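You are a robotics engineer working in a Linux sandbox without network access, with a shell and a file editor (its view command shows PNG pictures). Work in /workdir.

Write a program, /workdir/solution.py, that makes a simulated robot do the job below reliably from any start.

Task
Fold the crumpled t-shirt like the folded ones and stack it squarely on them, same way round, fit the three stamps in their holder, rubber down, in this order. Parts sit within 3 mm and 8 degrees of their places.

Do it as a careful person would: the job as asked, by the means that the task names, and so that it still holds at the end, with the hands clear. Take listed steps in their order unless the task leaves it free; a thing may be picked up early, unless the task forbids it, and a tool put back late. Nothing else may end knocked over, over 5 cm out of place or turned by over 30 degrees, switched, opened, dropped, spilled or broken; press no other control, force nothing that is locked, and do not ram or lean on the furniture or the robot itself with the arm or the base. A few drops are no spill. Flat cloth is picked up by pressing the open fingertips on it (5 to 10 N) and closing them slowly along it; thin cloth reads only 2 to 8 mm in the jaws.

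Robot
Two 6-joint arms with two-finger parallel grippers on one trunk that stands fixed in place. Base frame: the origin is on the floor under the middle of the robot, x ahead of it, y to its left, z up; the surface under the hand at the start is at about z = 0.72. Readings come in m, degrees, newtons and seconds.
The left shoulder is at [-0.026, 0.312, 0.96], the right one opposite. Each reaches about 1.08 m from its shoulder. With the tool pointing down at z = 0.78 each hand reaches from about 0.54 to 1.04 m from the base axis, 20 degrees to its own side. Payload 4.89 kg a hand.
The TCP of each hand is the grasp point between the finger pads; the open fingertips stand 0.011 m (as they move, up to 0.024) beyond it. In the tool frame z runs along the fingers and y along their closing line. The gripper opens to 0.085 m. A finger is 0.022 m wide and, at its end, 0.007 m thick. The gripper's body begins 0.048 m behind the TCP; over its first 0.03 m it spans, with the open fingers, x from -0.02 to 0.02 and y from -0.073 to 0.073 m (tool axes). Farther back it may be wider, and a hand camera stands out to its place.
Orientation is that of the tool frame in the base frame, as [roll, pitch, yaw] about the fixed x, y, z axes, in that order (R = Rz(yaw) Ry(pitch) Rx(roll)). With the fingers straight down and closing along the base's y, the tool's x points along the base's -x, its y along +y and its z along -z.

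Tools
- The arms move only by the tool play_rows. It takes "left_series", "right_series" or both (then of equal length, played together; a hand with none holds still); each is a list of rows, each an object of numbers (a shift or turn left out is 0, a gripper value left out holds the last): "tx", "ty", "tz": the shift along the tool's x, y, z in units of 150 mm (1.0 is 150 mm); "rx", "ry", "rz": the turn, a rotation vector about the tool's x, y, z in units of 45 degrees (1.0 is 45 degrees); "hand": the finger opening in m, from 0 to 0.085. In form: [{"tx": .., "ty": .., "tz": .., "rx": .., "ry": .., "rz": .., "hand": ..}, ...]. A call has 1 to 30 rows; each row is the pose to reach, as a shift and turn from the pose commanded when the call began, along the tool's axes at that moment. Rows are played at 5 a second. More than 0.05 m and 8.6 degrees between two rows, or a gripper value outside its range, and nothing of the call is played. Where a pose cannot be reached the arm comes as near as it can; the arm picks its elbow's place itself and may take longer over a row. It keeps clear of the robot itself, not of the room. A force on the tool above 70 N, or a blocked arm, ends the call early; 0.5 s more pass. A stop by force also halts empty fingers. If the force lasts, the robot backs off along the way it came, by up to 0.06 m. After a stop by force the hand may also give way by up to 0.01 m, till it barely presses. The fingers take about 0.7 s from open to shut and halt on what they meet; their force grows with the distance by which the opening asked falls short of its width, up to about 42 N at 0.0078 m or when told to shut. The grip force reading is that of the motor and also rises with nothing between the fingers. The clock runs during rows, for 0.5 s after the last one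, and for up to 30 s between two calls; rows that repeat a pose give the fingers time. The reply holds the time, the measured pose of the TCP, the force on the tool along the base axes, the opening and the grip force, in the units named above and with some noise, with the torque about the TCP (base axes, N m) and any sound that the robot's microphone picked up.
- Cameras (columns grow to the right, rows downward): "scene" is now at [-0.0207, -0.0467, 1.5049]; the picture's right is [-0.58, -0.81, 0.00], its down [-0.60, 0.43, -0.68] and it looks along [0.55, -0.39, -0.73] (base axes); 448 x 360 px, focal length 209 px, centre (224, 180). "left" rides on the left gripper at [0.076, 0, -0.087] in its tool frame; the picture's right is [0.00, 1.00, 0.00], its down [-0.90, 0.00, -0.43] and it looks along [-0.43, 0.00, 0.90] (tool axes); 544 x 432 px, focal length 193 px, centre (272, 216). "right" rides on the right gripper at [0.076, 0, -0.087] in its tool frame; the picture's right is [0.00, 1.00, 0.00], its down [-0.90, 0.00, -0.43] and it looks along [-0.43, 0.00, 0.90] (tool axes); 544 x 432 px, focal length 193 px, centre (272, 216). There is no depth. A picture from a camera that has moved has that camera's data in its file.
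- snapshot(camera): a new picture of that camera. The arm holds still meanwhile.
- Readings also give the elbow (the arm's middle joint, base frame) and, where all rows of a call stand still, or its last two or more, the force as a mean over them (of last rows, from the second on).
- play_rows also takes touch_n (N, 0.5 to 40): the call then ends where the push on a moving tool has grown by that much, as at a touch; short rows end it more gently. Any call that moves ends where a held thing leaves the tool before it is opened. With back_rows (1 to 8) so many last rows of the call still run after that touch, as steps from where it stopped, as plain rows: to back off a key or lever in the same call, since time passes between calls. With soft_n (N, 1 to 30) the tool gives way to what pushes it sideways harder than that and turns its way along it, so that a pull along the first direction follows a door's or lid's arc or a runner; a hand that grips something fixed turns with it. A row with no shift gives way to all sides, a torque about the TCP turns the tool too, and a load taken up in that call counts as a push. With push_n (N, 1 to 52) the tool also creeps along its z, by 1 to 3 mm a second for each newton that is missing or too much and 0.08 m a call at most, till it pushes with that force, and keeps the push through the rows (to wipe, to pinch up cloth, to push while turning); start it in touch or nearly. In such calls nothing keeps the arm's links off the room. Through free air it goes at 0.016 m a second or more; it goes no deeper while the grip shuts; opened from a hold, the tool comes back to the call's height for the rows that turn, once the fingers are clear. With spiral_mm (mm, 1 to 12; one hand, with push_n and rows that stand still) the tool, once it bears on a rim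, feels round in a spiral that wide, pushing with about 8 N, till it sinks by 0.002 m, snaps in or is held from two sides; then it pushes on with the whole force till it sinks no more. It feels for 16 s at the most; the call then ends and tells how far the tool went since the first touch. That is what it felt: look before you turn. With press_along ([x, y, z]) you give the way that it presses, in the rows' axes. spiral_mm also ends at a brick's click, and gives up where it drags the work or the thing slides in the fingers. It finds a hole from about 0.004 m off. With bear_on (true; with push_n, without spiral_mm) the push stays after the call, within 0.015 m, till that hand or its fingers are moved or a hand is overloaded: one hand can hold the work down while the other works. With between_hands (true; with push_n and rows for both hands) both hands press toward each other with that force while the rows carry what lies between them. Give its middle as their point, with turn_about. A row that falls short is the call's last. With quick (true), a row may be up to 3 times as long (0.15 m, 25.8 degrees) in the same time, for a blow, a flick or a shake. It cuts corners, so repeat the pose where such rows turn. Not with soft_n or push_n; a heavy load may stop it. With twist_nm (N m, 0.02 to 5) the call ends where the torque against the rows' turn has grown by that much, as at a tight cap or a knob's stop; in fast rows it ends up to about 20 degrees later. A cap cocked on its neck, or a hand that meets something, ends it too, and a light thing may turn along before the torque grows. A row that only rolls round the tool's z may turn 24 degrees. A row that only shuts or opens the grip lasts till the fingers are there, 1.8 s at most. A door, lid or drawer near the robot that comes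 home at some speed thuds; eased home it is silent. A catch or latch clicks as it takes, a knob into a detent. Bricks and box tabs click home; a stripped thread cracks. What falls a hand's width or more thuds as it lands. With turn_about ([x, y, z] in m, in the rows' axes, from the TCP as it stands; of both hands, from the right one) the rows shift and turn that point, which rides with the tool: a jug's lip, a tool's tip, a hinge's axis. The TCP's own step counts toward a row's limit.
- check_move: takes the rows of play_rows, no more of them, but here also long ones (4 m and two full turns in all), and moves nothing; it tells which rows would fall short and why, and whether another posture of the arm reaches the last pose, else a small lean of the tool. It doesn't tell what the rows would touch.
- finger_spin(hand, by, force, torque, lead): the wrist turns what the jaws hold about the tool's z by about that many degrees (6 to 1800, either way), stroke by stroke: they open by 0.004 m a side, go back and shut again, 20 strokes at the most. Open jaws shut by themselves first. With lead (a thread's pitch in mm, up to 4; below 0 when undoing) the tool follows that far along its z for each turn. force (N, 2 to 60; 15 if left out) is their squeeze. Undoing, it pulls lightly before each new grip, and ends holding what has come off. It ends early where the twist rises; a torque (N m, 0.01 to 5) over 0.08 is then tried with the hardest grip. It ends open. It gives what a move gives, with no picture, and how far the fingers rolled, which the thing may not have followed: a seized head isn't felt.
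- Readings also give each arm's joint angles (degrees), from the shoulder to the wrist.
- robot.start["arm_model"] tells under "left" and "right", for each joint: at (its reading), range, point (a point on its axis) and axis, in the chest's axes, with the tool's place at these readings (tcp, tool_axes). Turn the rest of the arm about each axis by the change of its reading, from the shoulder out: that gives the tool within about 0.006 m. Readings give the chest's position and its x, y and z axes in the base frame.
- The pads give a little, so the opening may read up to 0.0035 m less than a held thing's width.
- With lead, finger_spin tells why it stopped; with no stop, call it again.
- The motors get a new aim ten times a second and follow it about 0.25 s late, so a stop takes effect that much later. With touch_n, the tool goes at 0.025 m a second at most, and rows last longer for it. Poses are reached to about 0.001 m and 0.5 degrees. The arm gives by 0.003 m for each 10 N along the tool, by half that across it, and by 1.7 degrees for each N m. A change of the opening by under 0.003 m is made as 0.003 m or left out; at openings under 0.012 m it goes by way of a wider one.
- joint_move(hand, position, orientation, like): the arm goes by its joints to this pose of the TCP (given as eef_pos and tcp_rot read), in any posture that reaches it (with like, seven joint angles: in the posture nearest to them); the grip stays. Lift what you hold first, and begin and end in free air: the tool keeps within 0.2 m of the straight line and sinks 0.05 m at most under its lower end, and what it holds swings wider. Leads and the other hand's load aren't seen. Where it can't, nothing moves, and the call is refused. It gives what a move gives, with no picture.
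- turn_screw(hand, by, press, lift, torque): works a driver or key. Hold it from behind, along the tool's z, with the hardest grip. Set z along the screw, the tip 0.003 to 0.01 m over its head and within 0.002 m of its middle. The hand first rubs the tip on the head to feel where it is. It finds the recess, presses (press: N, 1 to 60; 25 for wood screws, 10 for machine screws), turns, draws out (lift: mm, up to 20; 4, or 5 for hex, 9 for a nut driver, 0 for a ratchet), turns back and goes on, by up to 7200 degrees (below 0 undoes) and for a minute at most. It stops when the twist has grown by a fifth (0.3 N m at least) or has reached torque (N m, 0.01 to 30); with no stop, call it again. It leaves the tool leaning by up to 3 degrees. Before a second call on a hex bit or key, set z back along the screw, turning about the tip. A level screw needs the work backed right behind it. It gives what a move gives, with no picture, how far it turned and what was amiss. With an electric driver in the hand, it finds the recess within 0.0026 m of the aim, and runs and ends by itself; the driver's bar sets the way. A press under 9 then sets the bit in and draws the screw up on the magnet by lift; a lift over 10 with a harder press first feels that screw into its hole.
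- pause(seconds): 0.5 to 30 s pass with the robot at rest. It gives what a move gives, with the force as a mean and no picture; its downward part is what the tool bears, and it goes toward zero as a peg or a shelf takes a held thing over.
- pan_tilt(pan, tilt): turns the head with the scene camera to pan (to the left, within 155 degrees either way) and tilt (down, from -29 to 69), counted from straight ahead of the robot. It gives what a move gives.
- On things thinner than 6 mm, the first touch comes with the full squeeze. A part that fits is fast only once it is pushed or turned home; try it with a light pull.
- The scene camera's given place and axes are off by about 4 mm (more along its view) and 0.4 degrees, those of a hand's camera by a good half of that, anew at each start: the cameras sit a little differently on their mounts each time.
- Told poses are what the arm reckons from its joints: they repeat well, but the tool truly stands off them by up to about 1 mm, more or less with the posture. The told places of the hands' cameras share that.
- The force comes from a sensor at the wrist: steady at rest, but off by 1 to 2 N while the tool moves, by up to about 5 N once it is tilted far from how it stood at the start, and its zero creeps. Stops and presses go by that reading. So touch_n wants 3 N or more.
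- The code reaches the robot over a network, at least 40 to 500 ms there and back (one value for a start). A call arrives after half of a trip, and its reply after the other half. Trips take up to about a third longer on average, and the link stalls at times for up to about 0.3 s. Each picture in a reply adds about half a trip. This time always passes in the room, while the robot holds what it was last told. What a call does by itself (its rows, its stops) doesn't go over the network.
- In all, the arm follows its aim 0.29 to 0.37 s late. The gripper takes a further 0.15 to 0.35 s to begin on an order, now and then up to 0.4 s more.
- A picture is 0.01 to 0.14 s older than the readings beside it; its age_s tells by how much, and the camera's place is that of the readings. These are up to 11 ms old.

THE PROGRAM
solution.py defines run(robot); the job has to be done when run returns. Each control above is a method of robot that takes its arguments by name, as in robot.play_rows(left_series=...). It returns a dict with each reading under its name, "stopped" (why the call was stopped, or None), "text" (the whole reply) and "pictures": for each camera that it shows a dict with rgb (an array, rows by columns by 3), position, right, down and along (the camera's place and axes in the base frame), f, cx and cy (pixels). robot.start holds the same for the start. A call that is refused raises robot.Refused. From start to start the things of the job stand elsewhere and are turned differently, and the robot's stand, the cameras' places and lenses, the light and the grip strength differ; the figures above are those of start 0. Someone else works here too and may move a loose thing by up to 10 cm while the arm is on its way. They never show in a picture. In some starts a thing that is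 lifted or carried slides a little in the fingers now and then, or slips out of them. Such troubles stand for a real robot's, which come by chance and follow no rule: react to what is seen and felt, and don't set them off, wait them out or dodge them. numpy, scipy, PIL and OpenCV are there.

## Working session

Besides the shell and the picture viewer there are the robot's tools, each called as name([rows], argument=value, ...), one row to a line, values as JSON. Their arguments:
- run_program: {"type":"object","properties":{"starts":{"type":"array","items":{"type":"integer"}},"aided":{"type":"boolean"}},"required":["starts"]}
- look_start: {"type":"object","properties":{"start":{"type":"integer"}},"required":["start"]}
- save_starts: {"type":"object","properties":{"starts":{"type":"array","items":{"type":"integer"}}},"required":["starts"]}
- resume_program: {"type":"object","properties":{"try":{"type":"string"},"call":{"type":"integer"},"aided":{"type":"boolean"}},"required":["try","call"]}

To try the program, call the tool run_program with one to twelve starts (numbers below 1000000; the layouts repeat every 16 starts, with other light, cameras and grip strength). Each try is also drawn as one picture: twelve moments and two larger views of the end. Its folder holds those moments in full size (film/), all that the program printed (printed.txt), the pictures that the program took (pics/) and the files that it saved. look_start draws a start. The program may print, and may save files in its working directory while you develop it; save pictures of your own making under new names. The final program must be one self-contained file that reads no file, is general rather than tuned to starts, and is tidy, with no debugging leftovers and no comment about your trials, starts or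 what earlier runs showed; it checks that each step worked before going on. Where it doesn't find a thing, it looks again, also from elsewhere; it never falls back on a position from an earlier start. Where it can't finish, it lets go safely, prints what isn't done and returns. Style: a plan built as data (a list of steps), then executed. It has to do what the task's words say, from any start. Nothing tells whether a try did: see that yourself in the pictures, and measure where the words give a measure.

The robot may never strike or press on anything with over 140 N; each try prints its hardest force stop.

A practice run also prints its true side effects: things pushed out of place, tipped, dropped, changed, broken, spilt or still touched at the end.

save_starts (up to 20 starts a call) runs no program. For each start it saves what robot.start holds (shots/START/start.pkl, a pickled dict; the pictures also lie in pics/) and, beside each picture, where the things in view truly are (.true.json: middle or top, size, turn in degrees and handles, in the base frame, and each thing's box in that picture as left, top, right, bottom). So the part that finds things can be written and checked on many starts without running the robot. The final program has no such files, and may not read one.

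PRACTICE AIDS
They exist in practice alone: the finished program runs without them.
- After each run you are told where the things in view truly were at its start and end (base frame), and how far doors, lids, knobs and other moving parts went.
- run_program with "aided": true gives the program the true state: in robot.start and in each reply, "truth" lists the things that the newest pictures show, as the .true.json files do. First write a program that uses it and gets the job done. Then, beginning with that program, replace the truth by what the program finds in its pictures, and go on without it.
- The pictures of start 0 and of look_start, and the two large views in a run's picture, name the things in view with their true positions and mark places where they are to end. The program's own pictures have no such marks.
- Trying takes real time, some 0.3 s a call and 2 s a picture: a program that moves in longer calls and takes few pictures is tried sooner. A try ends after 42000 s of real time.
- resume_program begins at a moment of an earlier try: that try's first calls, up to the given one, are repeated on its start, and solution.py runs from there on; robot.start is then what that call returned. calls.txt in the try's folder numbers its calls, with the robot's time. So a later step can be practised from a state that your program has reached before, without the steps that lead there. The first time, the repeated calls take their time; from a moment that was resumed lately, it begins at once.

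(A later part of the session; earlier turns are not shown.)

View /workdir/tmp/a.png

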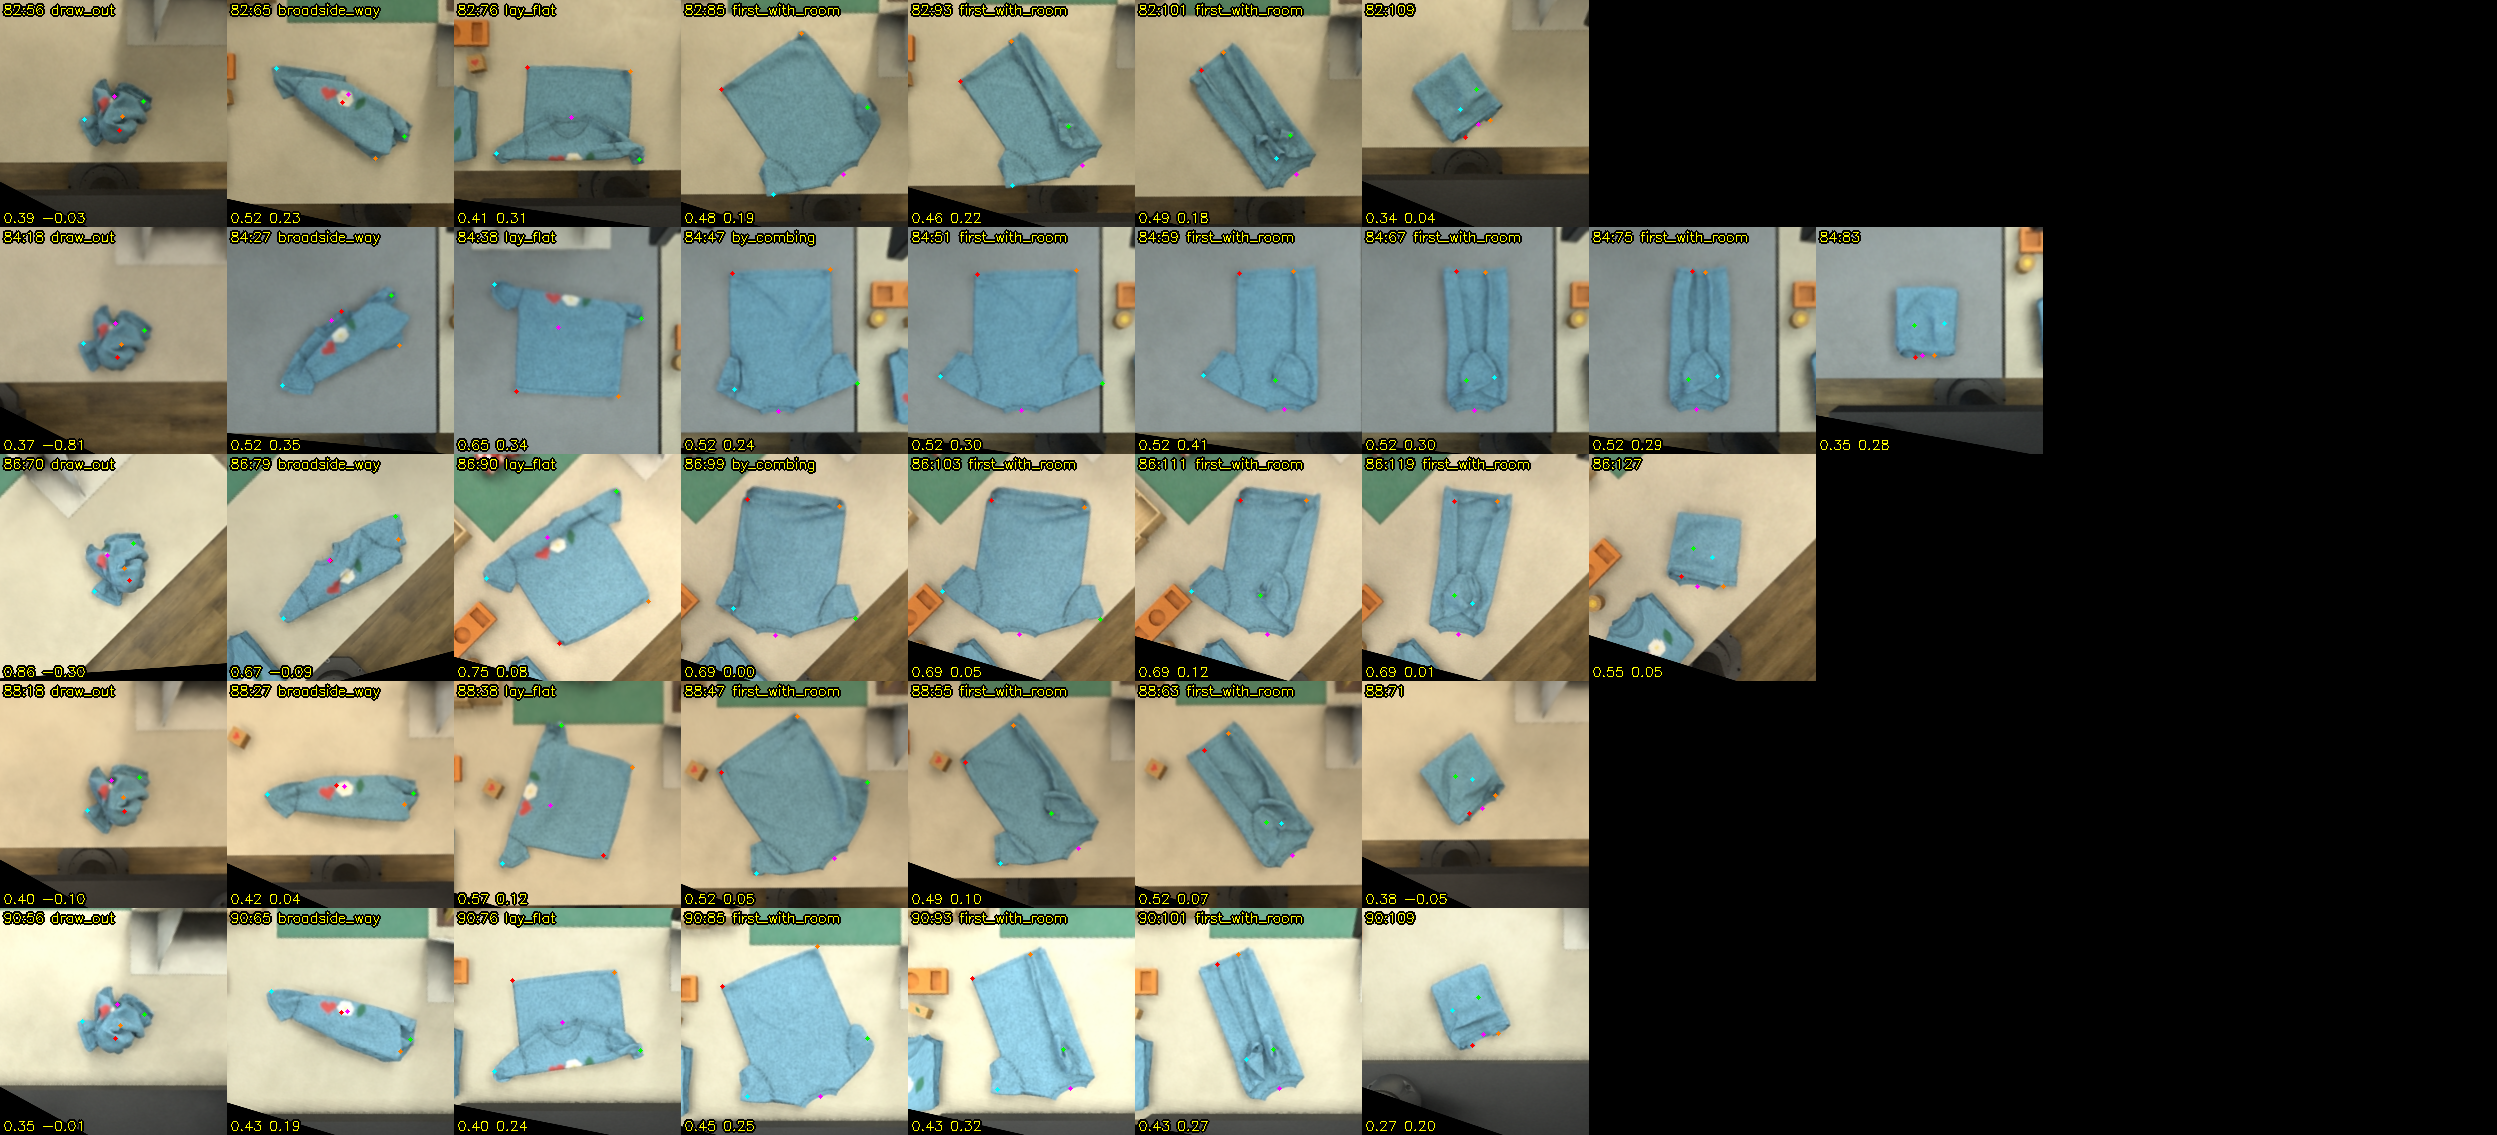

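```bash
cd /workdir; grep -nE "^(9[0-9]|10[0-9]|11[0-9]|12[0-9]) |^  #" runs/026_start86/log.txt | awk -F: '$1>118' | sed -n 1,75p | cut -c1-250; cat src/c_shirt.py
```

```text
120:90 snap left find_shirt-look 0.84 0.756
121:  # by_edge find ['HEM'] 0.99 [ 0.944  0.166 29.237] area 0.88 print True cpu 0.5
122:  # lay_flat best_way 0.027 rfar@6.0:27,ltall@5.8:29 {'left': ([0.54, 0.08, 0.75, -60.76], [0.88, 0.13, 0.75, -94.63, -5.26, -0.89]), 'right': ([0.66, -0.14, 0.75, 119.24], [0.86, -0.12, 0.75, 85.37, -9.97, 0.81])} cpu 0.3
123:91 pinch left=14 right=14 real 14 t 281.1  l [0.5252, 0.0706, 0.7972] F[0.2, 0.3, -0.1] g0.0405/0.0 r [0.6436, -0.1435, 0.794] F[0.0, 0.0, 0.0] g0.0405/0.1
124:92 pinch left=4 right=4 real 19 t 282.8  l [0.5251, 0.073, 0.7471] F[0.8, -0.5, 0.0] g0.0405/0.0 r [0.6466, -0.1457, 0.7468] F[0.1, 0.3, 0.4] g0.0405/0.1
125:93 snap left pinch-check_cloth_unmoved 0.84 0.756
126:94 pinch left=8 right=8 push_=6 real 100 t 286.9  l [0.544, 0.0828, 0.7462] F[0.6, 0.4, 5.6] g0.0036/27.9 r [0.6653, -0.1357, 0.7455] F[0.7, 0.0, 6.1] g0.0033/27.9
127:95 carry left=13 right=13 real 114 t 290.6  l [0.4272, 0.1626, 1.1932] F[0.2, 0.0, -0.1] g0.0036/27.6 r [0.4066, -0.0872, 1.1932] F[0.2, -0.7, 0.1] g0.0033/28.1
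128:96 lay_down left=13 right=13 real 113 t 294.1  l [0.8796, 0.1261, 0.7559] F[-1.1, 0.2, 0.9] g0.0036/28.0 r [0.8597, -0.1236, 0.7541] F[-0.8, -0.2, -0.2] g0.0033/28.2
129:97 release left=7 right=7 real 73 t 297.1  l [0.9101, 0.1247, 0.8461] F[1.0, 0.4, 0.5] g0.0297/0.2 r [0.8948, -0.1292, 0.8436] F[-0.2, -0.7, -0.6] g0.0291/0.0
130:98 look left=15 right=15 real 25 t 301.2  l [0.6155, 0.0436, 1.2562] F[1.0, 0.5, -0.2] g0.0849/0.0 r [0.0222, -0.7726, 1.1974] F[-0.1, -0.2, 0.2] g0.0291/0.1
131:99 snap left find_shirt-look 0.93 0.751
132:  # back_of find ['BODY'] 0.99 [  0.487   0.063 170.713] area 0.97 print False cpu 1.6
133:  # spread_shirt folding_margins 0.003 cpu 1.5
134:  # back_of find ['BODY'] 0.99 [  0.487   0.063 170.713] area 0.97 print False cpu 1.6
135:  # back_of find ['BODY'] 0.99 [  0.487   0.063 170.713] area 0.97 print False cpu 1.7
136:  # by_combing best_way 0.096 ltall@1.0:96,lself@0.0:198 {'left': ([0.58, 0.13, 0.75, -22.91], [0.64, 0.28, 0.75, -22.91, 5.84, 13.82])} cpu 0.1
137:100 by_combing left=7 right=7 real 26 t 311.3  l [0.5777, 0.1276, 0.7907] F[0.0, -0.5, -0.4] g0.0/20.3 r [0.0198, -0.771, 1.2002] F[0.3, -0.3, 0.2] g0.0291/0.0
138:101 by_combing left=10 real 44 t 314.2  l [0.6437, 0.285, 0.7897] F[0.3, -0.3, -0.8] g0.0/20.3
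139:102 look left=7 right=7 real 8 t 316.6  l [0.6582, 0.0467, 1.2573] F[0.6, -0.6, -0.7] g0.0849/0.1 r [0.0198, -0.7698, 1.2003] F[0.3, -0.6, -0.5] g0.0291/0.1
140:103 snap left find_shirt-look 0.98 0.75
141:  # back_of find ['BODY'] 0.98 [  0.489   0.064 170.648] area 1.02 print False cpu 1.7
142:  # spread_shirt folding_margins 0.002 cpu 1.5
143:  # shirt_as find ['BODY'] 0.98 [  0.49    0.074 168.773] area 1.02 print False cpu 0.3
144:  # shirt_as find [] 0.83 [  0.487   0.057 172.177] area 1.02 print False cpu 0.3
145:  # shirt_as find ['HALF_OPEN'] 0.62 [  0.49    0.076 168.864] area 1.02 print False cpu 0.3
146:  # first_with_room best_way 0.022 apart@0.8:23,rfar@2.0:26 {'left': ([0.57, -0.16, 0.75, -11.23], [0.62, 0.09, 0.76, -11.23, -5.84, -29.43]), 'right': ([0.86, -0.12, 0.75, -11.23], [0.87, -0.05, 0.76, -11.23, 12.39, -21.2])} cpu 0.2
147:104 pinch left=20 right=20 real 26 t 326.8  l [0.5651, -0.1827, 0.7985] F[-0.7, 0.5, 0.3] g0.0399/0.0 r [0.8628, -0.1416, 0.7965] F[-0.1, -0.2, -0.2] g0.0399/0.0
148:105 pinch left=4 right=4 real 19 t 328.5  l [0.5644, -0.1791, 0.7483] F[0.0, -0.2, 0.1] g0.0399/0.1 r [0.8608, -0.1396, 0.7472] F[-0.2, -0.4, -0.3] g0.0399/0.0
149:106 snap left pinch-check_cloth_unmoved 0.98 0.75
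150:107 pinch left=8 right=8 push_=6 real 91 t 332.3  l [0.5682, -0.1588, 0.7462] F[0.5, 1.7, 6.6] g0.0036/9.3 r [0.8651, -0.1192, 0.7459] F[1.2, 0.2, 6.5] g0.0033/11.8
151:108 fold_over left=10 right=10 real 86 t 335.2  l [0.6165, 0.09, 0.7582] F[0.4, 1.0, 0.2] g0.0036/8.9 r [0.8712, -0.0533, 0.7569] F[-1.0, 0.4, 0.2] g0.0033/11.2
152:109 release left=5 right=5 real 59 t 337.8  l [0.6202, 0.1091, 0.8433] F[0.1, 0.7, 0.0] g0.0297/0.0 r [0.8628, -0.0391, 0.844] F[-0.2, -0.2, 0.0] g0.0291/0.0
153:110 look left=16 right=16 real 12 t 342.0  l [0.6595, 0.0567, 1.2561] F[1.0, 0.8, -0.9] g0.0849/0.0 r [0.0222, -0.7722, 1.1991] F[0.0, -0.5, -0.2] g0.0291/0.1
154:111 snap left find_shirt-look 0.76 0.75
155:  # shirt_as find ['BODY'] 0.83 [   0.489    0.053 -179.454] area 0.78 print False cpu 0.3
156:  # shirt_as find [] 0.90 [  0.492   0.082 168.751] area 0.78 print False cpu 0.3
157:  # shirt_as find ['HALF_OPEN'] 0.98 [  0.489   0.06  172.03 ] area 0.78 print False cpu 0.3
158:  # shirt_as find ['HALF_OPEN'] 0.98 [  0.49    0.071 169.503] area 0.78 print False cpu 0.3
159:  # shirt_as find [] 0.86 [  0.491   0.074 168.768] area 0.78 print False cpu 0.4
160:  # shirt_as find ['STRIP'] 0.65 [  0.491   0.064 173.084] area 0.78 print False cpu 0.4
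161:  # first_with_room best_way -0.072 apart@1.0:-72,lfar@0.0:21 {'right': ([0.63, 0.26, 0.75, -10.5], [0.57, 0.02, 0.75, -10.5, 37.47, 29.5]), 'left': ([0.91, 0.11, 0.75, -10.5], [0.89, 0.05, 0.76, -10.5, 19.14, 23.34])} cpu 0.2
162:  # first_with_room best_way 0.100 ltall@0.0:116,lself@3.0:159 {'left': ([0.63, 0.26, 0.75, -10.5], [0.59, 0.02, 0.76, -10.5, 5.47, 29.5])} cpu 0.1
163:112 pinch left=7 right=7 real 13 t 347.3  l [0.6347, 0.2812, 0.7971] F[0.1, 0.3, 0.8] g0.0399/0.0 r [0.0194, -0.7704, 1.2007] F[-0.5, -0.4, -0.1] g0.0291/0.0
164:113 pinch left=4 real 13 t 349.0  l [0.6355, 0.2798, 0.7468] F[0.0, 1.0, 0.0] g0.0399/0.0
165:114 snap left pinch-check_cloth_unmoved 0.76 0.75
166:115 pinch left=8 push_=6 real 68 t 352.1  l [0.6322, 0.2608, 0.7463] F[0.9, 1.5, 5.3] g0.0033/27.8
167:116 fold_over left=10 real 83 t 355.0  l [0.5867, 0.0143, 0.7596] F[0.0, -0.5, 0.5] g0.0033/27.9
168:117 release left=5 real 47 t 357.5  l [0.5833, -0.0054, 0.844] F[-0.1, -0.9, 0.1] g0.0291/0.0
169:118 look left=6 right=6 real 6 t 359.9  l [0.6675, 0.093, 1.2566] F[0.2, -0.5, 0.0] g0.0849/0.1 r [0.0206, -0.7698, 1.2] F[0.0, 0.5, -0.2] g0.0291/0.0
170:119 snap left find_shirt-look 0.55 0.751
171:  # shirt_as find ['HALF_OPEN'] 0.86 [  0.491   0.092 162.683] area 0.56 print False cpu 0.4
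172:  # shirt_as find [] 0.99 [  0.491   0.069 168.875] area 0.56 print False cpu 0.4
173:  # shirt_as find ['STRIP'] 0.99 [  0.49   0.06 173.52] area 0.56 print False cpu 0.4
174:  # packet_on_table find ['DOUBLED'] 0.75 [  0.715   0.028 173.238] area 0.56 print False cpu 0.2
175:  # shirt_as find ['STRIP'] 0.99 [  0.49    0.061 173.343] area 0.56 print False cpu 0.4
176:  # first_with_room best_way 0.004 ltall@0.5:4,lfar@0.0:30 {'right': ([0.87, -0.06, 0.75, 83.34], [0.52, -0.03, 0.76, 84.29, 15.61, 36.34]), 'left': ([0.88, 0.09, 0.75, -96.66], [0.54, 0.14, 0.76, -97.59, 14.19, -23.82])} cpu 0.3
177:120 pinch left=17 right=17 real 18 t 367.0  l [0.9089, 0.086, 0.7942] F[0.3, 0.8, -0.2] g0.0501/0.0 r [0.8907, -0.0587, 0.7997] F[-0.6, -1.0, 0.4] g0.0504/0.1
178:121 pinch left=4 right=4 real 23 t 368.8  l [0.9093, 0.0857, 0.7477] F[0.5, -0.2, 3.0] g0.0501/0.5 r [0.8928, -0.0614, 0.7455] F[-0.1, -0.2, 1.0] g0.0504/0.3
179:122 snap right pinch-check_cloth_unmoved 0.55 0.751
180:123 pinch left=8 right=8 push_=6 real 100 t 372.4  l [0.886, 0.0887, 0.7515] F[0.9, -0.3, 7.4] g0.0027/28.3 r [0.8685, -0.0588, 0.7481] F[1.9, 0.3, 7.9] g0.0045/27.8
181:124 fold_over left=13 right=13 real 114 t 376.0  l [0.5385, 0.1361, 0.7625] F[1.8, 0.2, -0.7] g0.0024/27.5 r [0.5229, -0.0305, 0.7573] F[1.4, -0.6, 1.4] g0.0045/28.1
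182:125 release left=8 right=8 real 75 t 379.1  l [0.4799, 0.1582, 0.8478] F[1.7, 0.7, -1.1] g0.0285/0.1 r [0.4624, -0.0478, 0.8375] F[1.0, 0.1, 0.6] g0.0303/0.0
183:126 look left=13 right=13 real 12 t 383.6  l [0.5969, 0.0482, 1.2574] F[-0.2, -0.2, -0.7] g0.0852/0.1 r [0.0196, -0.769, 1.1995] F[0.3, 0.0, 0.2] g0.0303/0.0
184:127 snap left find_shirt-look 0.29 0.757
185:  # packet_on_table find ['DOUBLED'] 0.98 [  0.503   0.038 176.695] area 0.29 print False cpu 0.2
186:  # packet_on_table find ['DOUBLED'] 0.98 [  0.503   0.038 176.695] area 0.29 print False cpu 0.2
187:128 look left=5 right=5 real 9 t 387.5  l [0.3434, 0.2022, 1.089] F[-0.3, 0.5, 0.1] g0.0852/0.0 r [0.0192, -0.7701, 1.2005] F[0.1, -0.4, -0.6] g0.0303/0.1
188:129 snap left find_pile-look 0.29 0.757
189:  # find_pile packet 1.00 [ 0.417  0.282 47.134] area 0.0347 cpu 0.0
190:  # turn_onto_pile stacking_way 0.013 lself@6.0:13,lnear@5.0:19 {'right': [[0.67, -0.05, 0.75, 83.55, -2.98, 0.34], [0.57, -0.04, 1.01, 83.55, 0.0, 0.0], [0.48, 0.23, 1.01, 137.13, 0.0, 0.0], [0.46, 0.22, 0.96, 137.13, 0.0, 0.0], [0.42, 0.18, 0.9
201:  # seen packet 0.96 [ 0.401  0.296 52.909] area 0.0431 cpu 0.0
208:  # nudge_pinch best_way 0.142 lself@2.0:142,lnear@0.0:144 {'left': ([0.41, 0.21, 0.79, 52.91], [0.42, 0.2, 0.81, 46.79, -2.19, 2.05])} cpu 0.1
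217:  # seen packet 0.98 [ 0.413  0.283 48.878] area 0.0424 cpu 0.0
222:  # nudge_slide best_way 0.081 lnear@1.0:81,lself@0.0:115 {'left': ([0.36, 0.22, 0.84, -41.12], [0.36, 0.22, 0.84, -41.94, 0.0, 0.0])} cpu 0.0


# ---------------------------------------------------------------- the shirt
# The shirt's own frame: the origin is the top of the collar, and x points from the hem to the collar.

SHIRT_LENGTH, SHIRT_AREA = 0.425, 0.138
PACKET_LENGTH, PACKET_WIDTH = 0.215, 0.184
PACKET_MIDDLE, PRINT_X = vec(-PACKET_LENGTH / 2, 0), -0.144
NECKLINE = [(-0.012, 0.0), (-0.009, 0.025), (0.0, 0.048), (-0.012, 0.056)]
OPEN_SIDE = NECKLINE + [(-0.046, 0.133), (-0.105, 0.238), (-0.196, 0.197), (-0.18, 0.155), (-SHIRT_LENGTH, 0.148)]
FOLDED_SIDE = NECKLINE + [(-0.028, PACKET_WIDTH / 2), (-SHIRT_LENGTH, 0.085)]
SLANTED_SIDE = FOLDED_SIDE[:-1] + OPEN_SIDE[-1:]
PACKET_SIDE = FOLDED_SIDE[:-1] + [(-PACKET_LENGTH, 0.088)]
DOUBLED_SIDE = [(-0.004, 0.0), (-0.004, 0.06), (-0.012, 0.09), (-0.2, PACKET_WIDTH / 2)]


def pattern(left, right, keep=lambda x, y: x < 1):
    """Points and normals of the outline with these two sides, or of the part of it that is kept."""
    points, normals = resampled(np.vstack([left, np.multiply(right[:0:-1], (1, -1))]), 0.008)
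    return points[keep(*points.T)], normals[keep(*points.T)]


def sleeveless(x, y):
    return (x < -0.22) | (abs(y) < 0.115)


FLAT = pattern(OPEN_SIDE, OPEN_SIDE)
HEM = pattern(OPEN_SIDE, OPEN_SIDE, lambda x, y: x < -0.32)
SHOULDERS = pattern(OPEN_SIDE, OPEN_SIDE, lambda x, y: (x > -0.07) & (abs(y) < 0.16))
CUFF = pattern(OPEN_SIDE, OPEN_SIDE, lambda x, y: (y > 0.165) & (0.91 * y - 0.41 * x > 0.228))
BODY = pattern(OPEN_SIDE, OPEN_SIDE, sleeveless)
HALF_OPEN = pattern(FOLDED_SIDE, OPEN_SIDE, sleeveless)
STRIP = pattern(FOLDED_SIDE, FOLDED_SIDE)
STAGES = {1: (BODY, pattern(SLANTED_SIDE, OPEN_SIDE, sleeveless), HALF_OPEN),
          -1: (HALF_OPEN, pattern(FOLDED_SIDE, SLANTED_SIDE), STRIP)}
PACKET = pattern(PACKET_SIDE, PACKET_SIDE)
DOUBLED = pattern(DOUBLED_SIDE, DOUBLED_SIDE)
FOLD_END = pattern(DOUBLED_SIDE, DOUBLED_SIDE, lambda x, y: x < -0.14)

Print = namedtuple("Print", "middle collarwards")


def rigid_fit(own, found, weights):
    a, b = (np.average(points, axis=0, weights=weights) for points in (own, found))
    moments = ((own - a) * weights[:, None]).T @ (found - b)
    angle = np.degrees(np.arctan2(moments[0, 1] - moments[1, 0], np.trace(moments)))
    return vec(*(b - turned(a, angle)), angle)


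def nearness(a, b):
    return np.exp(-norm(a[:, None] - b[None]) ** 2 / (2 * 0.08 ** 2))


class Fit:
    """A pattern laid on the cloth's outline, and bent a little to follow it."""

    def __init__(self, cloth, shape, place):
        tree = cKDTree(np.hstack([cloth.outline, 0.02 * cloth.normals]))
        self.place, self.own = np.array(place, float), shape[0]
        self.pull = np.zeros_like(self.own)
        kernel = nearness(self.own, self.own)
        for reach, bend in [(0.035, False)] * 3 + [(0.022, False)] * 4 + [(0.025, True)] * 4 + [(0.017, True)] * 3:
            normals = turned(shape[1], self.place[2])
            distance, index = tree.query(np.hstack([self.at(self.own), 0.02 * normals]))
            weights = np.maximum(1 - (distance / reach) ** 2, 0) + 1e-6
            if bend:
                misses = cloth.outline[index] - placed(self.own, self.place)
                self.pull = np.linalg.solve(kernel + np.diag(0.7 / weights), misses)
            else:
                self.place = rigid_fit(self.own, cloth.outline[index], weights)
        self.share = np.mean(np.clip(2 - distance / 0.007, 0, 1))

    def bend(self):
        return norm(self.at(self.own) - placed(self.own, self.place)).max()

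    def at(self, own):
        own = np.asarray(own, float)
        return placed(own, self.place) + (nearness(own.reshape(-1, 2), self.own) @ self.pull).reshape(own.shape)


class Cloth:
    """The largest piece of blue cloth in a view, with its print."""

    def __init__(self, view, ignore=False):
        self.view, self.grid = view, view.grid
        grid = self.grid
        pieces = blobs(grid, grid.opened(view.blue() & ~np.asarray(ignore), 0.003), 0.008)
        if not pieces:
            raise Setback("the shirt is not in view")
        self.print, printed = self.find_print(pieces[0])
        self.mask = ndimage.binary_fill_holes(blobs(grid, pieces[0] | printed)[0])
        self.points, self.area = grid.points[self.mask], grid.area(self.mask)
        self.middle = self.points.mean(0)
        self.outline, self.normals = grid.outline(self.mask)
        self.whole = grid.area(grid.grown(self.mask, 0.005) & ~view.seen) < 0.0002

    def find_print(self, blue):
        """The print (heart, flower and leaf in a row), if its heart shows, and the cells that it covers."""
        grid, view = self.grid, self.view
        hearts = blobs(grid, hull(blue) & grid.grown(blue, 0.03) & view.red(), 0.0003)
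        if not hearts:
            return None, np.zeros_like(blue)
        heart = grid.points[hearts[0]].mean(0)
        marks = ndimage.binary_fill_holes(grid.closed(blue | hearts[0], 0.06)) & ~blue & view.seen
        marks &= norm(grid.points - heart) < 0.125
        marks &= grid.grown(grid.opened(marks, 0.004), 0.006)
        beside = marks & ~grid.grown(hearts[0], 0.005) & (view.green() | (norm(grid.points - heart) < 0.08))
        if grid.area(beside) < 0.0002:
            return None, marks
        across = unit(grid.points[beside].mean(0) - heart)
        return Print(heart + 0.049 * across, turned(across, 90)), marks

    def find(self, shape, angles=range(-180, 180, 5)):
        """The best fit of a pattern anywhere on the outline."""
        own, own_angles = shape[0], bearing(shape[1])
        centre, cell = own.mean(0), 0.008
        low, guesses = self.middle - 0.5, []
        for angle in angles:
            i, j = np.nonzero(abs(wrap(bearing(self.normals)[:, None] - own_angles - angle)) < 15)
            spots = self.outline[i] - turned(own[j] - centre, angle)
            hits = np.zeros((126, 126, len(own)), bool)
            hits[(*np.clip((spots - low) / cell, 0, 125).astype(int).T, j)] = True
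            votes = ndimage.maximum_filter(hits, (2, 2, 1)).sum(-1)
            peak = np.unravel_index(votes.argmax(), votes.shape)
            guesses.append((votes.max(), vec(*(low + cell * np.array(peak) - turned(centre, angle)), angle)))
        guesses.sort(key=lambda guess: -guess[0])
        return max((Fit(self, shape, place) for _, place in guesses[:12]), key=lambda fit: fit.share)

    def packet(self):
        """The fit of the folded shirt's outline, print up, or None."""
        if self.print:
            origin = self.print.middle - PRINT_X * self.print.collarwards
            return Fit(self, PACKET, (*origin, bearing(self.print.collarwards)))

    def tips(self):
        """The points of the outline that stand out from the cloth's bulk, the farthest out first."""
        depth = self.grid.depth(self.mask)
        out = -self.grid.read(self.grid.depth(depth > 0.6 * depth.max()), self.outline)
        peaks = np.flatnonzero(out == ndimage.maximum_filter1d(out, 15, mode="wrap"))
        return self.outline[peaks[np.argsort(-out[peaks])]]

    def ends(self):
        """The two ends of a drawn-out shirt along one side, the collar's if the print shows; the heart's end first."""
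        spans = norm(self.outline[:, None] - self.outline)
        ends = self.outline[list(np.unravel_index(spans.argmax(), spans.shape))]
        aside = turned(unit(ends[0] - ends[1]), 90)
        aside *= np.sign(aside @ (self.print.collarwards if self.print else vec(1, 0)))
        return self.outline[[np.argmax(self.outline @ (turned(aside, way) + 0.6 * aside)) for way in (90, -90)]]

    def slack_edge(self):
        """The narrow tip of a shirt pulled into a triangle, and the direction of the straight edge that leaves it."""
        tip, far = sorted(self.ends(), key=lambda end: np.sum(norm(self.points - end) < 0.12))
        i = norm(self.outline - tip).argmin()
        edges = [self.outline[(i + way * np.arange(12, 56)) % len(self.outline)] for way in (1, -1)]
        edge = min(edges, key=lambda points: unit(points[-1] - points[0]) @ unit(far - tip))
        along = unit(edge[-1] - edge[0])
        straight = np.ptp(edge @ turned(along, 90)) < 0.016
        return (tip, along) if straight and 0.15 < along @ unit(far - tip) < 0.88 else None

    def creased(self, place, low, high):
        """The share of a box, given in the shirt's own frame, that shows creases."""
        own = unplaced(self.grid.points, place)
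        fine, coarse = (cv2.GaussianBlur(self.view.light, (0, 0), size / self.grid.cell) for size in (0.003, 0.014))
        return np.mean(abs(fine - coarse)[((low < own) & (own < high)).all(-1)] > 0.04)

    def edge(self, near, inwards, within=0.03):
        """Where the cloth begins on the line through near."""
        line = near + np.arange(-within, within, 0.001)[:, None] * inwards
        on = self.grid.read(self.mask, line) > 0.5
        return line[np.argmax(on)] if on.any() and not on[0] else near

    def nearest(self, point):
        return self.outline[norm(self.outline - point).argmin()]

    def inwards(self, point):
        return unit(self.points[norm(self.points - point) < 0.045].mean(0) - point)
```

```bash
cd /workdir; cat dev/lib.py; cat dev/folds.py; cat dev/see.py; cat dev/mock.py | head -120
```

```text
import glob,json,sys,pickle,os,time
for f in sorted(glob.glob('/workdir/src/*.py')): exec(compile(open(f).read(),f,'exec'))
np.set_printoptions(precision=4,suppress=True,linewidth=200)
def load(f):
    p={k:np.array(v) if isinstance(v,list) else v for k,v in json.load(open(f[:-4]+'.json')).items()}; p['rgb']=cv2.imread(f)[:,:,::-1].copy(); return p
def shot(run,s,pat): return sorted(glob.glob(f'/workdir/runs/{run:03d}_start{s}/s*{pat}*png'))
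def truth(f): return json.load(open(os.path.dirname(f)+'/true'+os.path.basename(f)[1:4]+'.json'))
def up(im,k=1): 
    im=np.ascontiguousarray(np.clip(im,0,255).astype('u1')[::-1,::-1])
    if im.ndim==2: im=np.dstack([im]*3)
    return cv2.resize(im,None,fx=k,fy=k,interpolation=cv2.INTER_NEAREST if k>=1 else cv2.INTER_AREA)
def px(g,p,k=1):
    n=np.array(g.points.shape[:2]); i=(n-.5-(np.asarray(p)-g.low)/g.cell)*k
    return np.round(i[...,::-1]).astype(int)
def dots(im,g,pts,col,k=1,r=1):
    for q in px(g,np.reshape(pts,(-1,2)),k): cv2.circle(im,(int(q[0]),int(q[1])),r,col,-1)
def label(im,t,y=14): cv2.putText(im,t,(3,y),0,.45,(0,0,0),3); cv2.putText(im,t,(3,y),0,.45,(255,255,0),1); return im
def save(ims,cols,out='/workdir/tmp/a.png'):
    H=max(i.shape[0] for i in ims); W=max(i.shape[1] for i in ims)
    ims=[cv2.copyMakeBorder(i,0,H-i.shape[0],0,W-i.shape[1],0) for i in ims]
    while len(ims)%cols: ims.append(ims[0]*0)
    cv2.imwrite(out,np.vstack([np.hstack(ims[i:i+cols]) for i in range(0,len(ims),cols)])[:,:,::-1])
# folds.py run:start ... : each look from flat to packet in the shirt's frame, with pinch starts (yellow) and ends (white)
exec(open('/workdir/dev/lib.py').read())
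import re
class G2:
    def __init__(s,pl,lo,hi,c): g=Grid(lo,hi,c); s.own=g; s.points=placed(g.points,pl); s.cell=c
rows=[]; K=float(os.environ.get('K',.0016))
for a in sys.argv[1:]:
    run,L=a.split(':'); d=f'/workdir/runs/{int(run):03d}_start{L}'; lg=open(d+'/log.txt').read().split('\n'); row=[]; pl=None
    for f in sorted(glob.glob(d+'/s*find_shirt*png')):
        n=int(os.path.basename(f)[1:4]); i=next(k for k,l in enumerate(lg) if l.startswith('%d snap'%n)); blk=[]
        for l in lg[i+1:]:
            if l[:1].isdigit(): break
            blk.append(l)
        fits=[l for l in blk if ' find ' in l and 'shirt_as' in l]; ways=[l for l in blk if 'fold_over best_way' in l]
        if fits: m=max(fits[-3:],key=lambda l:float(re.search(r'\] (\S+) \[',l)[1])); pl=vec(*map(float,re.search(r'\] \S+ \[([^\]]*)\]',m)[1].split()))
        elif pl is None or not any('packet' in l for l in blk): continue
        p=load(f); g=G2(pl,(-.5,-.25 if not row else -.13),(.03,.25),K) if fits and len(row)<2 else G2(pl,(-.5,-.14),(.03,.14),K)
        if len(row)==1: g=G2(pl,(-.5,-.25),(.03,.16),K)
        im=up(View(p,g,.732).rgb); dots(im,g.own,STRIP[0][::2],(255,255,0),1,0)
        for w,col in zip(p.get('own',[])[:4],((255,0,0),(255,128,0),(0,255,0),(0,255,255))): dots(im,g.own,unplaced(w[:2],pl),col,1,2)
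        if ways:
            w=max(ways,key=lambda l:float(l.split()[3]));
            for s,e in eval(re.search(r'\{.*\}',w)[0]).values():
                e=vec(*e); e=e[:3]+fingertip(0)*pointing(e); cv2.arrowedLine(im,tuple(map(int,px(g.own,unplaced(s[:2],pl)))),tuple(map(int,px(g.own,unplaced(e[:2],pl)))),(255,255,255),1,cv2.LINE_AA,0,.08)
        t=truth(f).get('blue t-shirt',{}); row.append(label(im,'%s:%d %.0f'%(a,n,1000*t.get('top_z',.72)-720)))
    if row: rows.append(np.hstack(row[:int(os.environ.get('M',7))]))
save(rows,int(os.environ.get('N',2)))

def seen(work,tag,target,z1):
    c=Cloth(work.look(placed(PACKET_MIDDLE,target),0.3,z1+.02,0.19,0.0015)); sh=SPY.true['blue t-shirt']; f=c.packet() or Fit(c,DOUBLED,target)
    o=unplaced(c.outline,target); log('SEEN',SPY.n,tag,target.round(4).tolist(),z1,'x %.3f %.3f y %.3f %.3f'%(o[:,0].min(),o[:,0].max(),o[:,1].min(),o[:,1].max()),'thick %.0f'%((sh['top_z']-z1)*1000),'share %.2f'%(f.share if f else 0),'fit',unplaced(f.place[:2],target),round(wrap(f.place[2]-target[2]),1),SPY.true['folded blue t-shirt']['centre'],SPY.true['folded blue t-shirt']['yaw'])
    log('   corners',unplaced(np.array(sh['corners'])[:,:2],target).round(3).tolist(),'neck',unplaced(sh['neck'][:2],target),round(sh['neck'][2]-z1,3),'print',c.print and (unplaced(c.print.middle,target),round(wrap(bearing(c.print.collarwards)-target[2]))))
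    return c,f
def peek(work):
    ch=[]
    for hand,side,lean in itertools.product(HANDS,(1,-1),(55,45)):
        p=tracks_at([[pose((-.11,-.14*side),.875,90*side,(0,lean*side))]],work.pile)[0,0,0]; p[3]-=360*np.round(roll(hand,p)/360)
        ch.append((min(both_margin(work.room,{hand:p}),.03)+.00001*lean,hand,p))
    m,hand,p=max(ch,key=lambda c:c[0])
    if m>0: work.travel({hand:p},{hand:OPEN}); work.snapshot(hand)
def restore(s):
    import pickle
    st=pickle.load(open(f'/workdir/tmp/state{s}.pkl','rb')); room=object.__new__(globals().get('Room0',Room)); room.__dict__=st['room']|{'grid':ROOM_GRID}
    return room,st
def resumed(robot,S):
    work=Worker(robot); work.room,st=restore(S); work.balances=st['balances']; work.pile=st['pile']; home=st['home']
    work.shirt_angle=home[2]; work.shirt_near=placed(vec(-.2,0),home); return work
# kinematic mock with a scripted shirt. usage: mock.py layout
import sys,pickle,json,os,glob
L=int(sys.argv[1]); os.makedirs(f'/workdir/tmp/mock{L}',exist_ok=True); os.chdir(f'/workdir/tmp/mock{L}')
exec(compile(open('/workdir/solution.py').read(),'/workdir/solution.py','exec'))
def load(f):
    p={k:np.array(v) if isinstance(v,list) else v for k,v in json.load(open(f[:-4]+'.json')).items()}; p['rgb']=cv2.imread(f)[:,:,::-1].copy(); return p
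SV=sorted(glob.glob(f'/workdir/runs/009_start{L}/s*sv*.png')); VIEWS=[View(load(f),ROOM_GRID,TABLE_Z,None if 'scene' in f else .085) for f in SV]
Room0=Room; ROOM=Room0(VIEWS); Room=lambda v:ROOM
T={}
for f in glob.glob(f'/workdir/shots/{L}/pics/*.true.json'):
    for t in json.load(open(f))['things']:
        if not(t['name'].startswith('folded') and t['centre'][2]<.74): T[t['name']]=t
for f in glob.glob(f'/workdir/runs/009_start{L}/true*.json'): T.update(json.load(open(f)))
t=T.get('folded blue t-shirt') if L!=6 else dict(centre=[.35,.2],yaw=-45); PC=vec(*t['centre'][:2],t['yaw']+90); PILE=vec(*placed(vec(.107,0),PC),PC[2])
HOLD=vec(*ROOM.middle(ROOM.holders[0]),PC[2]); ST={s.name:vec(*T[s.name+' stamp']['centre'][:2],T[s.name+' stamp']['yaw']+90) if s.name+' stamp' in T else vec(*placed(vec(-.1,s.pocket[1]),HOLD),20) for s in STAMPS}
hp=load(glob.glob('/workdir/runs/007_start2/s*heap*.png')[0]); c=vec(*HEAPS[2]); HEAP=Cloth(View(hp,Grid(c-.2,c+.2,.002),.728,.085)).outline-c
o=T['blue t-shirt']; full=lambda a,b:pattern(a,b)[0]
SH=dict(poly=HEAP,place=vec(*HEAPS[L],bearing(vec(*o['own_corners'][3][:2])-HEAPS[L])-bearing(hp['own'][3,:2]-c)),pr=None,n=0)
class Mock:
    class Refused(Exception): pass
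    def __init__(s):
        s.start=pickle.load(open(f'/workdir/shots/{L}/start.pkl','rb')); s.st=dict(s.start); s.st['text']=''; s.st['t']=0; s.start['truth']=list(T.values()); s.held=None
    def pan_tilt(s,**k): return dict(s.st)
    def snapshot(s,camera):
        if camera=='scene': return dict(pictures=s.start['pictures'],text='')
        R=Rotation.from_euler('xyz',s.st[camera+'_tcp_rot'],degrees=True).as_matrix()
        p=dict(position=s.st[camera+'_eef_pos']+R@[.076,0,-.087],right=R@[0,1,0],down=R@[-.9025,0,-.4307],along=R@[-.4307,0,.9025],f=192.7,cx=272,cy=216)
        im=np.full((432,544,3),(200,186,156),np.uint8)
        def fill(q,z,col): cv2.fillPoly(im,[(np.stack(project(p,q,z),-1).clip(-2000,2000)*16).round().astype('i4')],col,cv2.LINE_AA,4)
        def pr(pl,z):
            for y,r,col in ((.049,.02,(220,70,70)),(0,.024,(240,240,230)),(-.049,.014,(50,130,90))): fill(placed(circle(2*r)[0]+(0,y),pl),z,col)
        B=(105,146,158); fill(placed(PACKET[0],PILE),.758,B); pr(vec(*placed(vec(-.138,0),PILE),PILE[2]),.758)
        z=SH.get('z',.728); fill(placed(SH['poly'],SH['place']),z,B)
        if SH['pr'] is not None: pr(vec(*placed(vec(*SH['pr'][:2]),SH['place']),SH['place'][2]+SH['pr'][2]),z)
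        fill(placed(rectangle(*HOLDER_SIZE)[0],HOLD),RIM_Z,(230,140,68))
        for st in STAMPS: fill(placed(st.shape[0]+st.pocket,HOLD),RIM_Z,(190,116,56))
        for st,col in zip(STAMPS,((220,80,70),(230,205,70),(70,130,95))): fill(placed(st.shape[0],ST[st.name]),.752,(205,160,100)); fill(placed(circle(.014)[0],ST[st.name]),.752,col)
        p['rgb']=im; return dict(pictures={camera:p},text='')
    def play_rows(s,**k):
        a=Arms(s); a.readings=s.st; R0={h:Rotation.from_euler('xyz',s.st[h+'_tcp_rot'],degrees=True) for h in HANDS}; p0={h:vec(*s.st[h+'_eef_pos']) for h in HANDS}
        hs=[h for h in HANDS if h+'_series' in k]; n=len(k[hs[0]+'_series']); assert n<=30; s.st['t']=round(s.st['t']+n*.2+1,1); w=where(1)
        for i in range(n):
            for h in hs:
                v=np.array([[0]*6]+[list(r.values())[:6] for r in k[h+'_series']]); d=v[i+1]-v[i]; q=3 if k.get('quick') else 1
                assert (Rotation.from_rotvec(v[i,3:]*45,degrees=True).inv()*Rotation.from_rotvec(v[i+1,3:]*45,degrees=True)).magnitude()<.15*q and norm(d[:3])*.15<=.05*q,(d,q)
                s.st[h+'_eef_pos']=(p0[h]+R0[h].apply(v[i+1,:3]*.15*(.2 if w=='pull_taut' else .6 if 'touch_n' in k and w!='grip_stamp' else 1))).round(4).tolist(); s.st[h+'_tcp_rot']=(R0[h]*Rotation.from_rotvec(v[i+1,3:]*45,degrees=True)).as_euler('xyz',degrees=True).tolist()
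                if 'hand' in k[h+'_series'][i]: s.st[h+'_finger_gap']=max(.004,k[h+'_series'][i]['hand']+.009*(w=='grip_stamp'))
                s.st[h+'_grasp_force']=15; p=a.pose(h); st=posture(h,p).stretch
                if arm_margin(ROOM,h,p)<-.008: log('WARN margin',h,i,p,arm_margin(ROOM,h,p),arm_margin(None,h,p))
                if st>.815 or st<.16 or abs(roll(h,p))>168: log('WARN',h,i,p,st,roll(h,p))
            ap=arms_apart(a.pose('left'),a.pose('right'))
            if ap<-.005: log('WARN apart',i,ap)
        return dict(s.st)
RNG=np.random.default_rng(int(os.environ.get('SEED',0))+100*L); NOISE=float(os.environ.get('NOISE',0))
rel0=Worker.release
def release(w,*a,**k):
    who=where(4); P=w.way.poses
    if 'nudge' in who: return rel0(w,*a,**k)
    P=w.way.poses; E=np.array([p[-1] for p in P.values()]); S=np.array([p[-1-4*BETWEEN] for p in P.values()]); d=unit((E-S).mean(0)[:2]); m=E[:,:2].mean(0); ang=bearing(d)
    F0=np.array([p[0] for p in P.values()]); FU=(E[norm(F0[:,:2]-SH['place'][:2]).argmin(),:2]-m)@turned(d,90)>0
    if 'draw_out' in who: SH.update(poly=np.array([(.02,.01),(-.15,.07),(-.47,.08),(-.46,-.08),(-.15,-.04),(.02,-.01)]),place=vec(*m,ang),pr=(-.23,.01,-90),z=.728)
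    elif 'by_ends' in who: SH.update(poly=np.vstack([[(-.105,0)],OPEN_SIDE[5:],np.multiply(OPEN_SIDE[:4:-1],(1,-1))]),place=vec(*(m+.11*d),ang),pr=(-.14,0,0) if FU else None)
    elif 'lay_flat' in who:
        e=RNG.uniform(-1,1,3)*NOISE; d=turned(d,7*e[2]); m=m+.008*e[:2]
        SH.update(poly=FLAT[0],place=vec(*(m+.069*d),bearing(d)) if 'shoulders' in where(5) else vec(*(m-.395*d),bearing(d)+180),pr=None,n=0)
    elif 'fold_side' in who: SH['n']+=len(P); SH.update(poly=[0,full(SLANTED_SIDE,OPEN_SIDE),full(FOLDED_SIDE,OPEN_SIDE),full(FOLDED_SIDE,SLANTED_SIDE),STRIP[0],STRIP[0]][SH['n']])
    elif 'fold_across' in who: SH.update(poly=DOUBLED[0],pr=None)
    elif 'turn_over' in who:
        on=E[0,2]>.785; d=unit(list(P.values())[0][-1,:2]-list(P.values())[0][-3,:2]); SH.update(place=vec(*(m+.062*d),bearing(d)),z=.777 if on else .728,pr=(-.144,0,0) if on else None)
    elif 'turn_onto' in who: SH.update(poly=PACKET[0],place=PILE,z=.782,pr=(-.144,0,0))
    elif 'set_down' in who: n=min(ST,key=lambda k:norm(ST[k][:2]-F0[0,:2])); ST[n]=vec(*E[0,:2],ST[n][2]+E[0,3]-F0[0,3]); log('MOVED',n,F0[0,:2],E[0,:2])
    elif 'nudge' in who: pass
    elif 'vcarry' in who: SH.update(place=PILE,z=.777)
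    elif 'carry_to' in who: SH.update(place=PILE,z=.777)
    rel0(w,*a,**k)
Worker.release=release
t=time.time(); run(Mock()); print0('time',time.time()-t)
```

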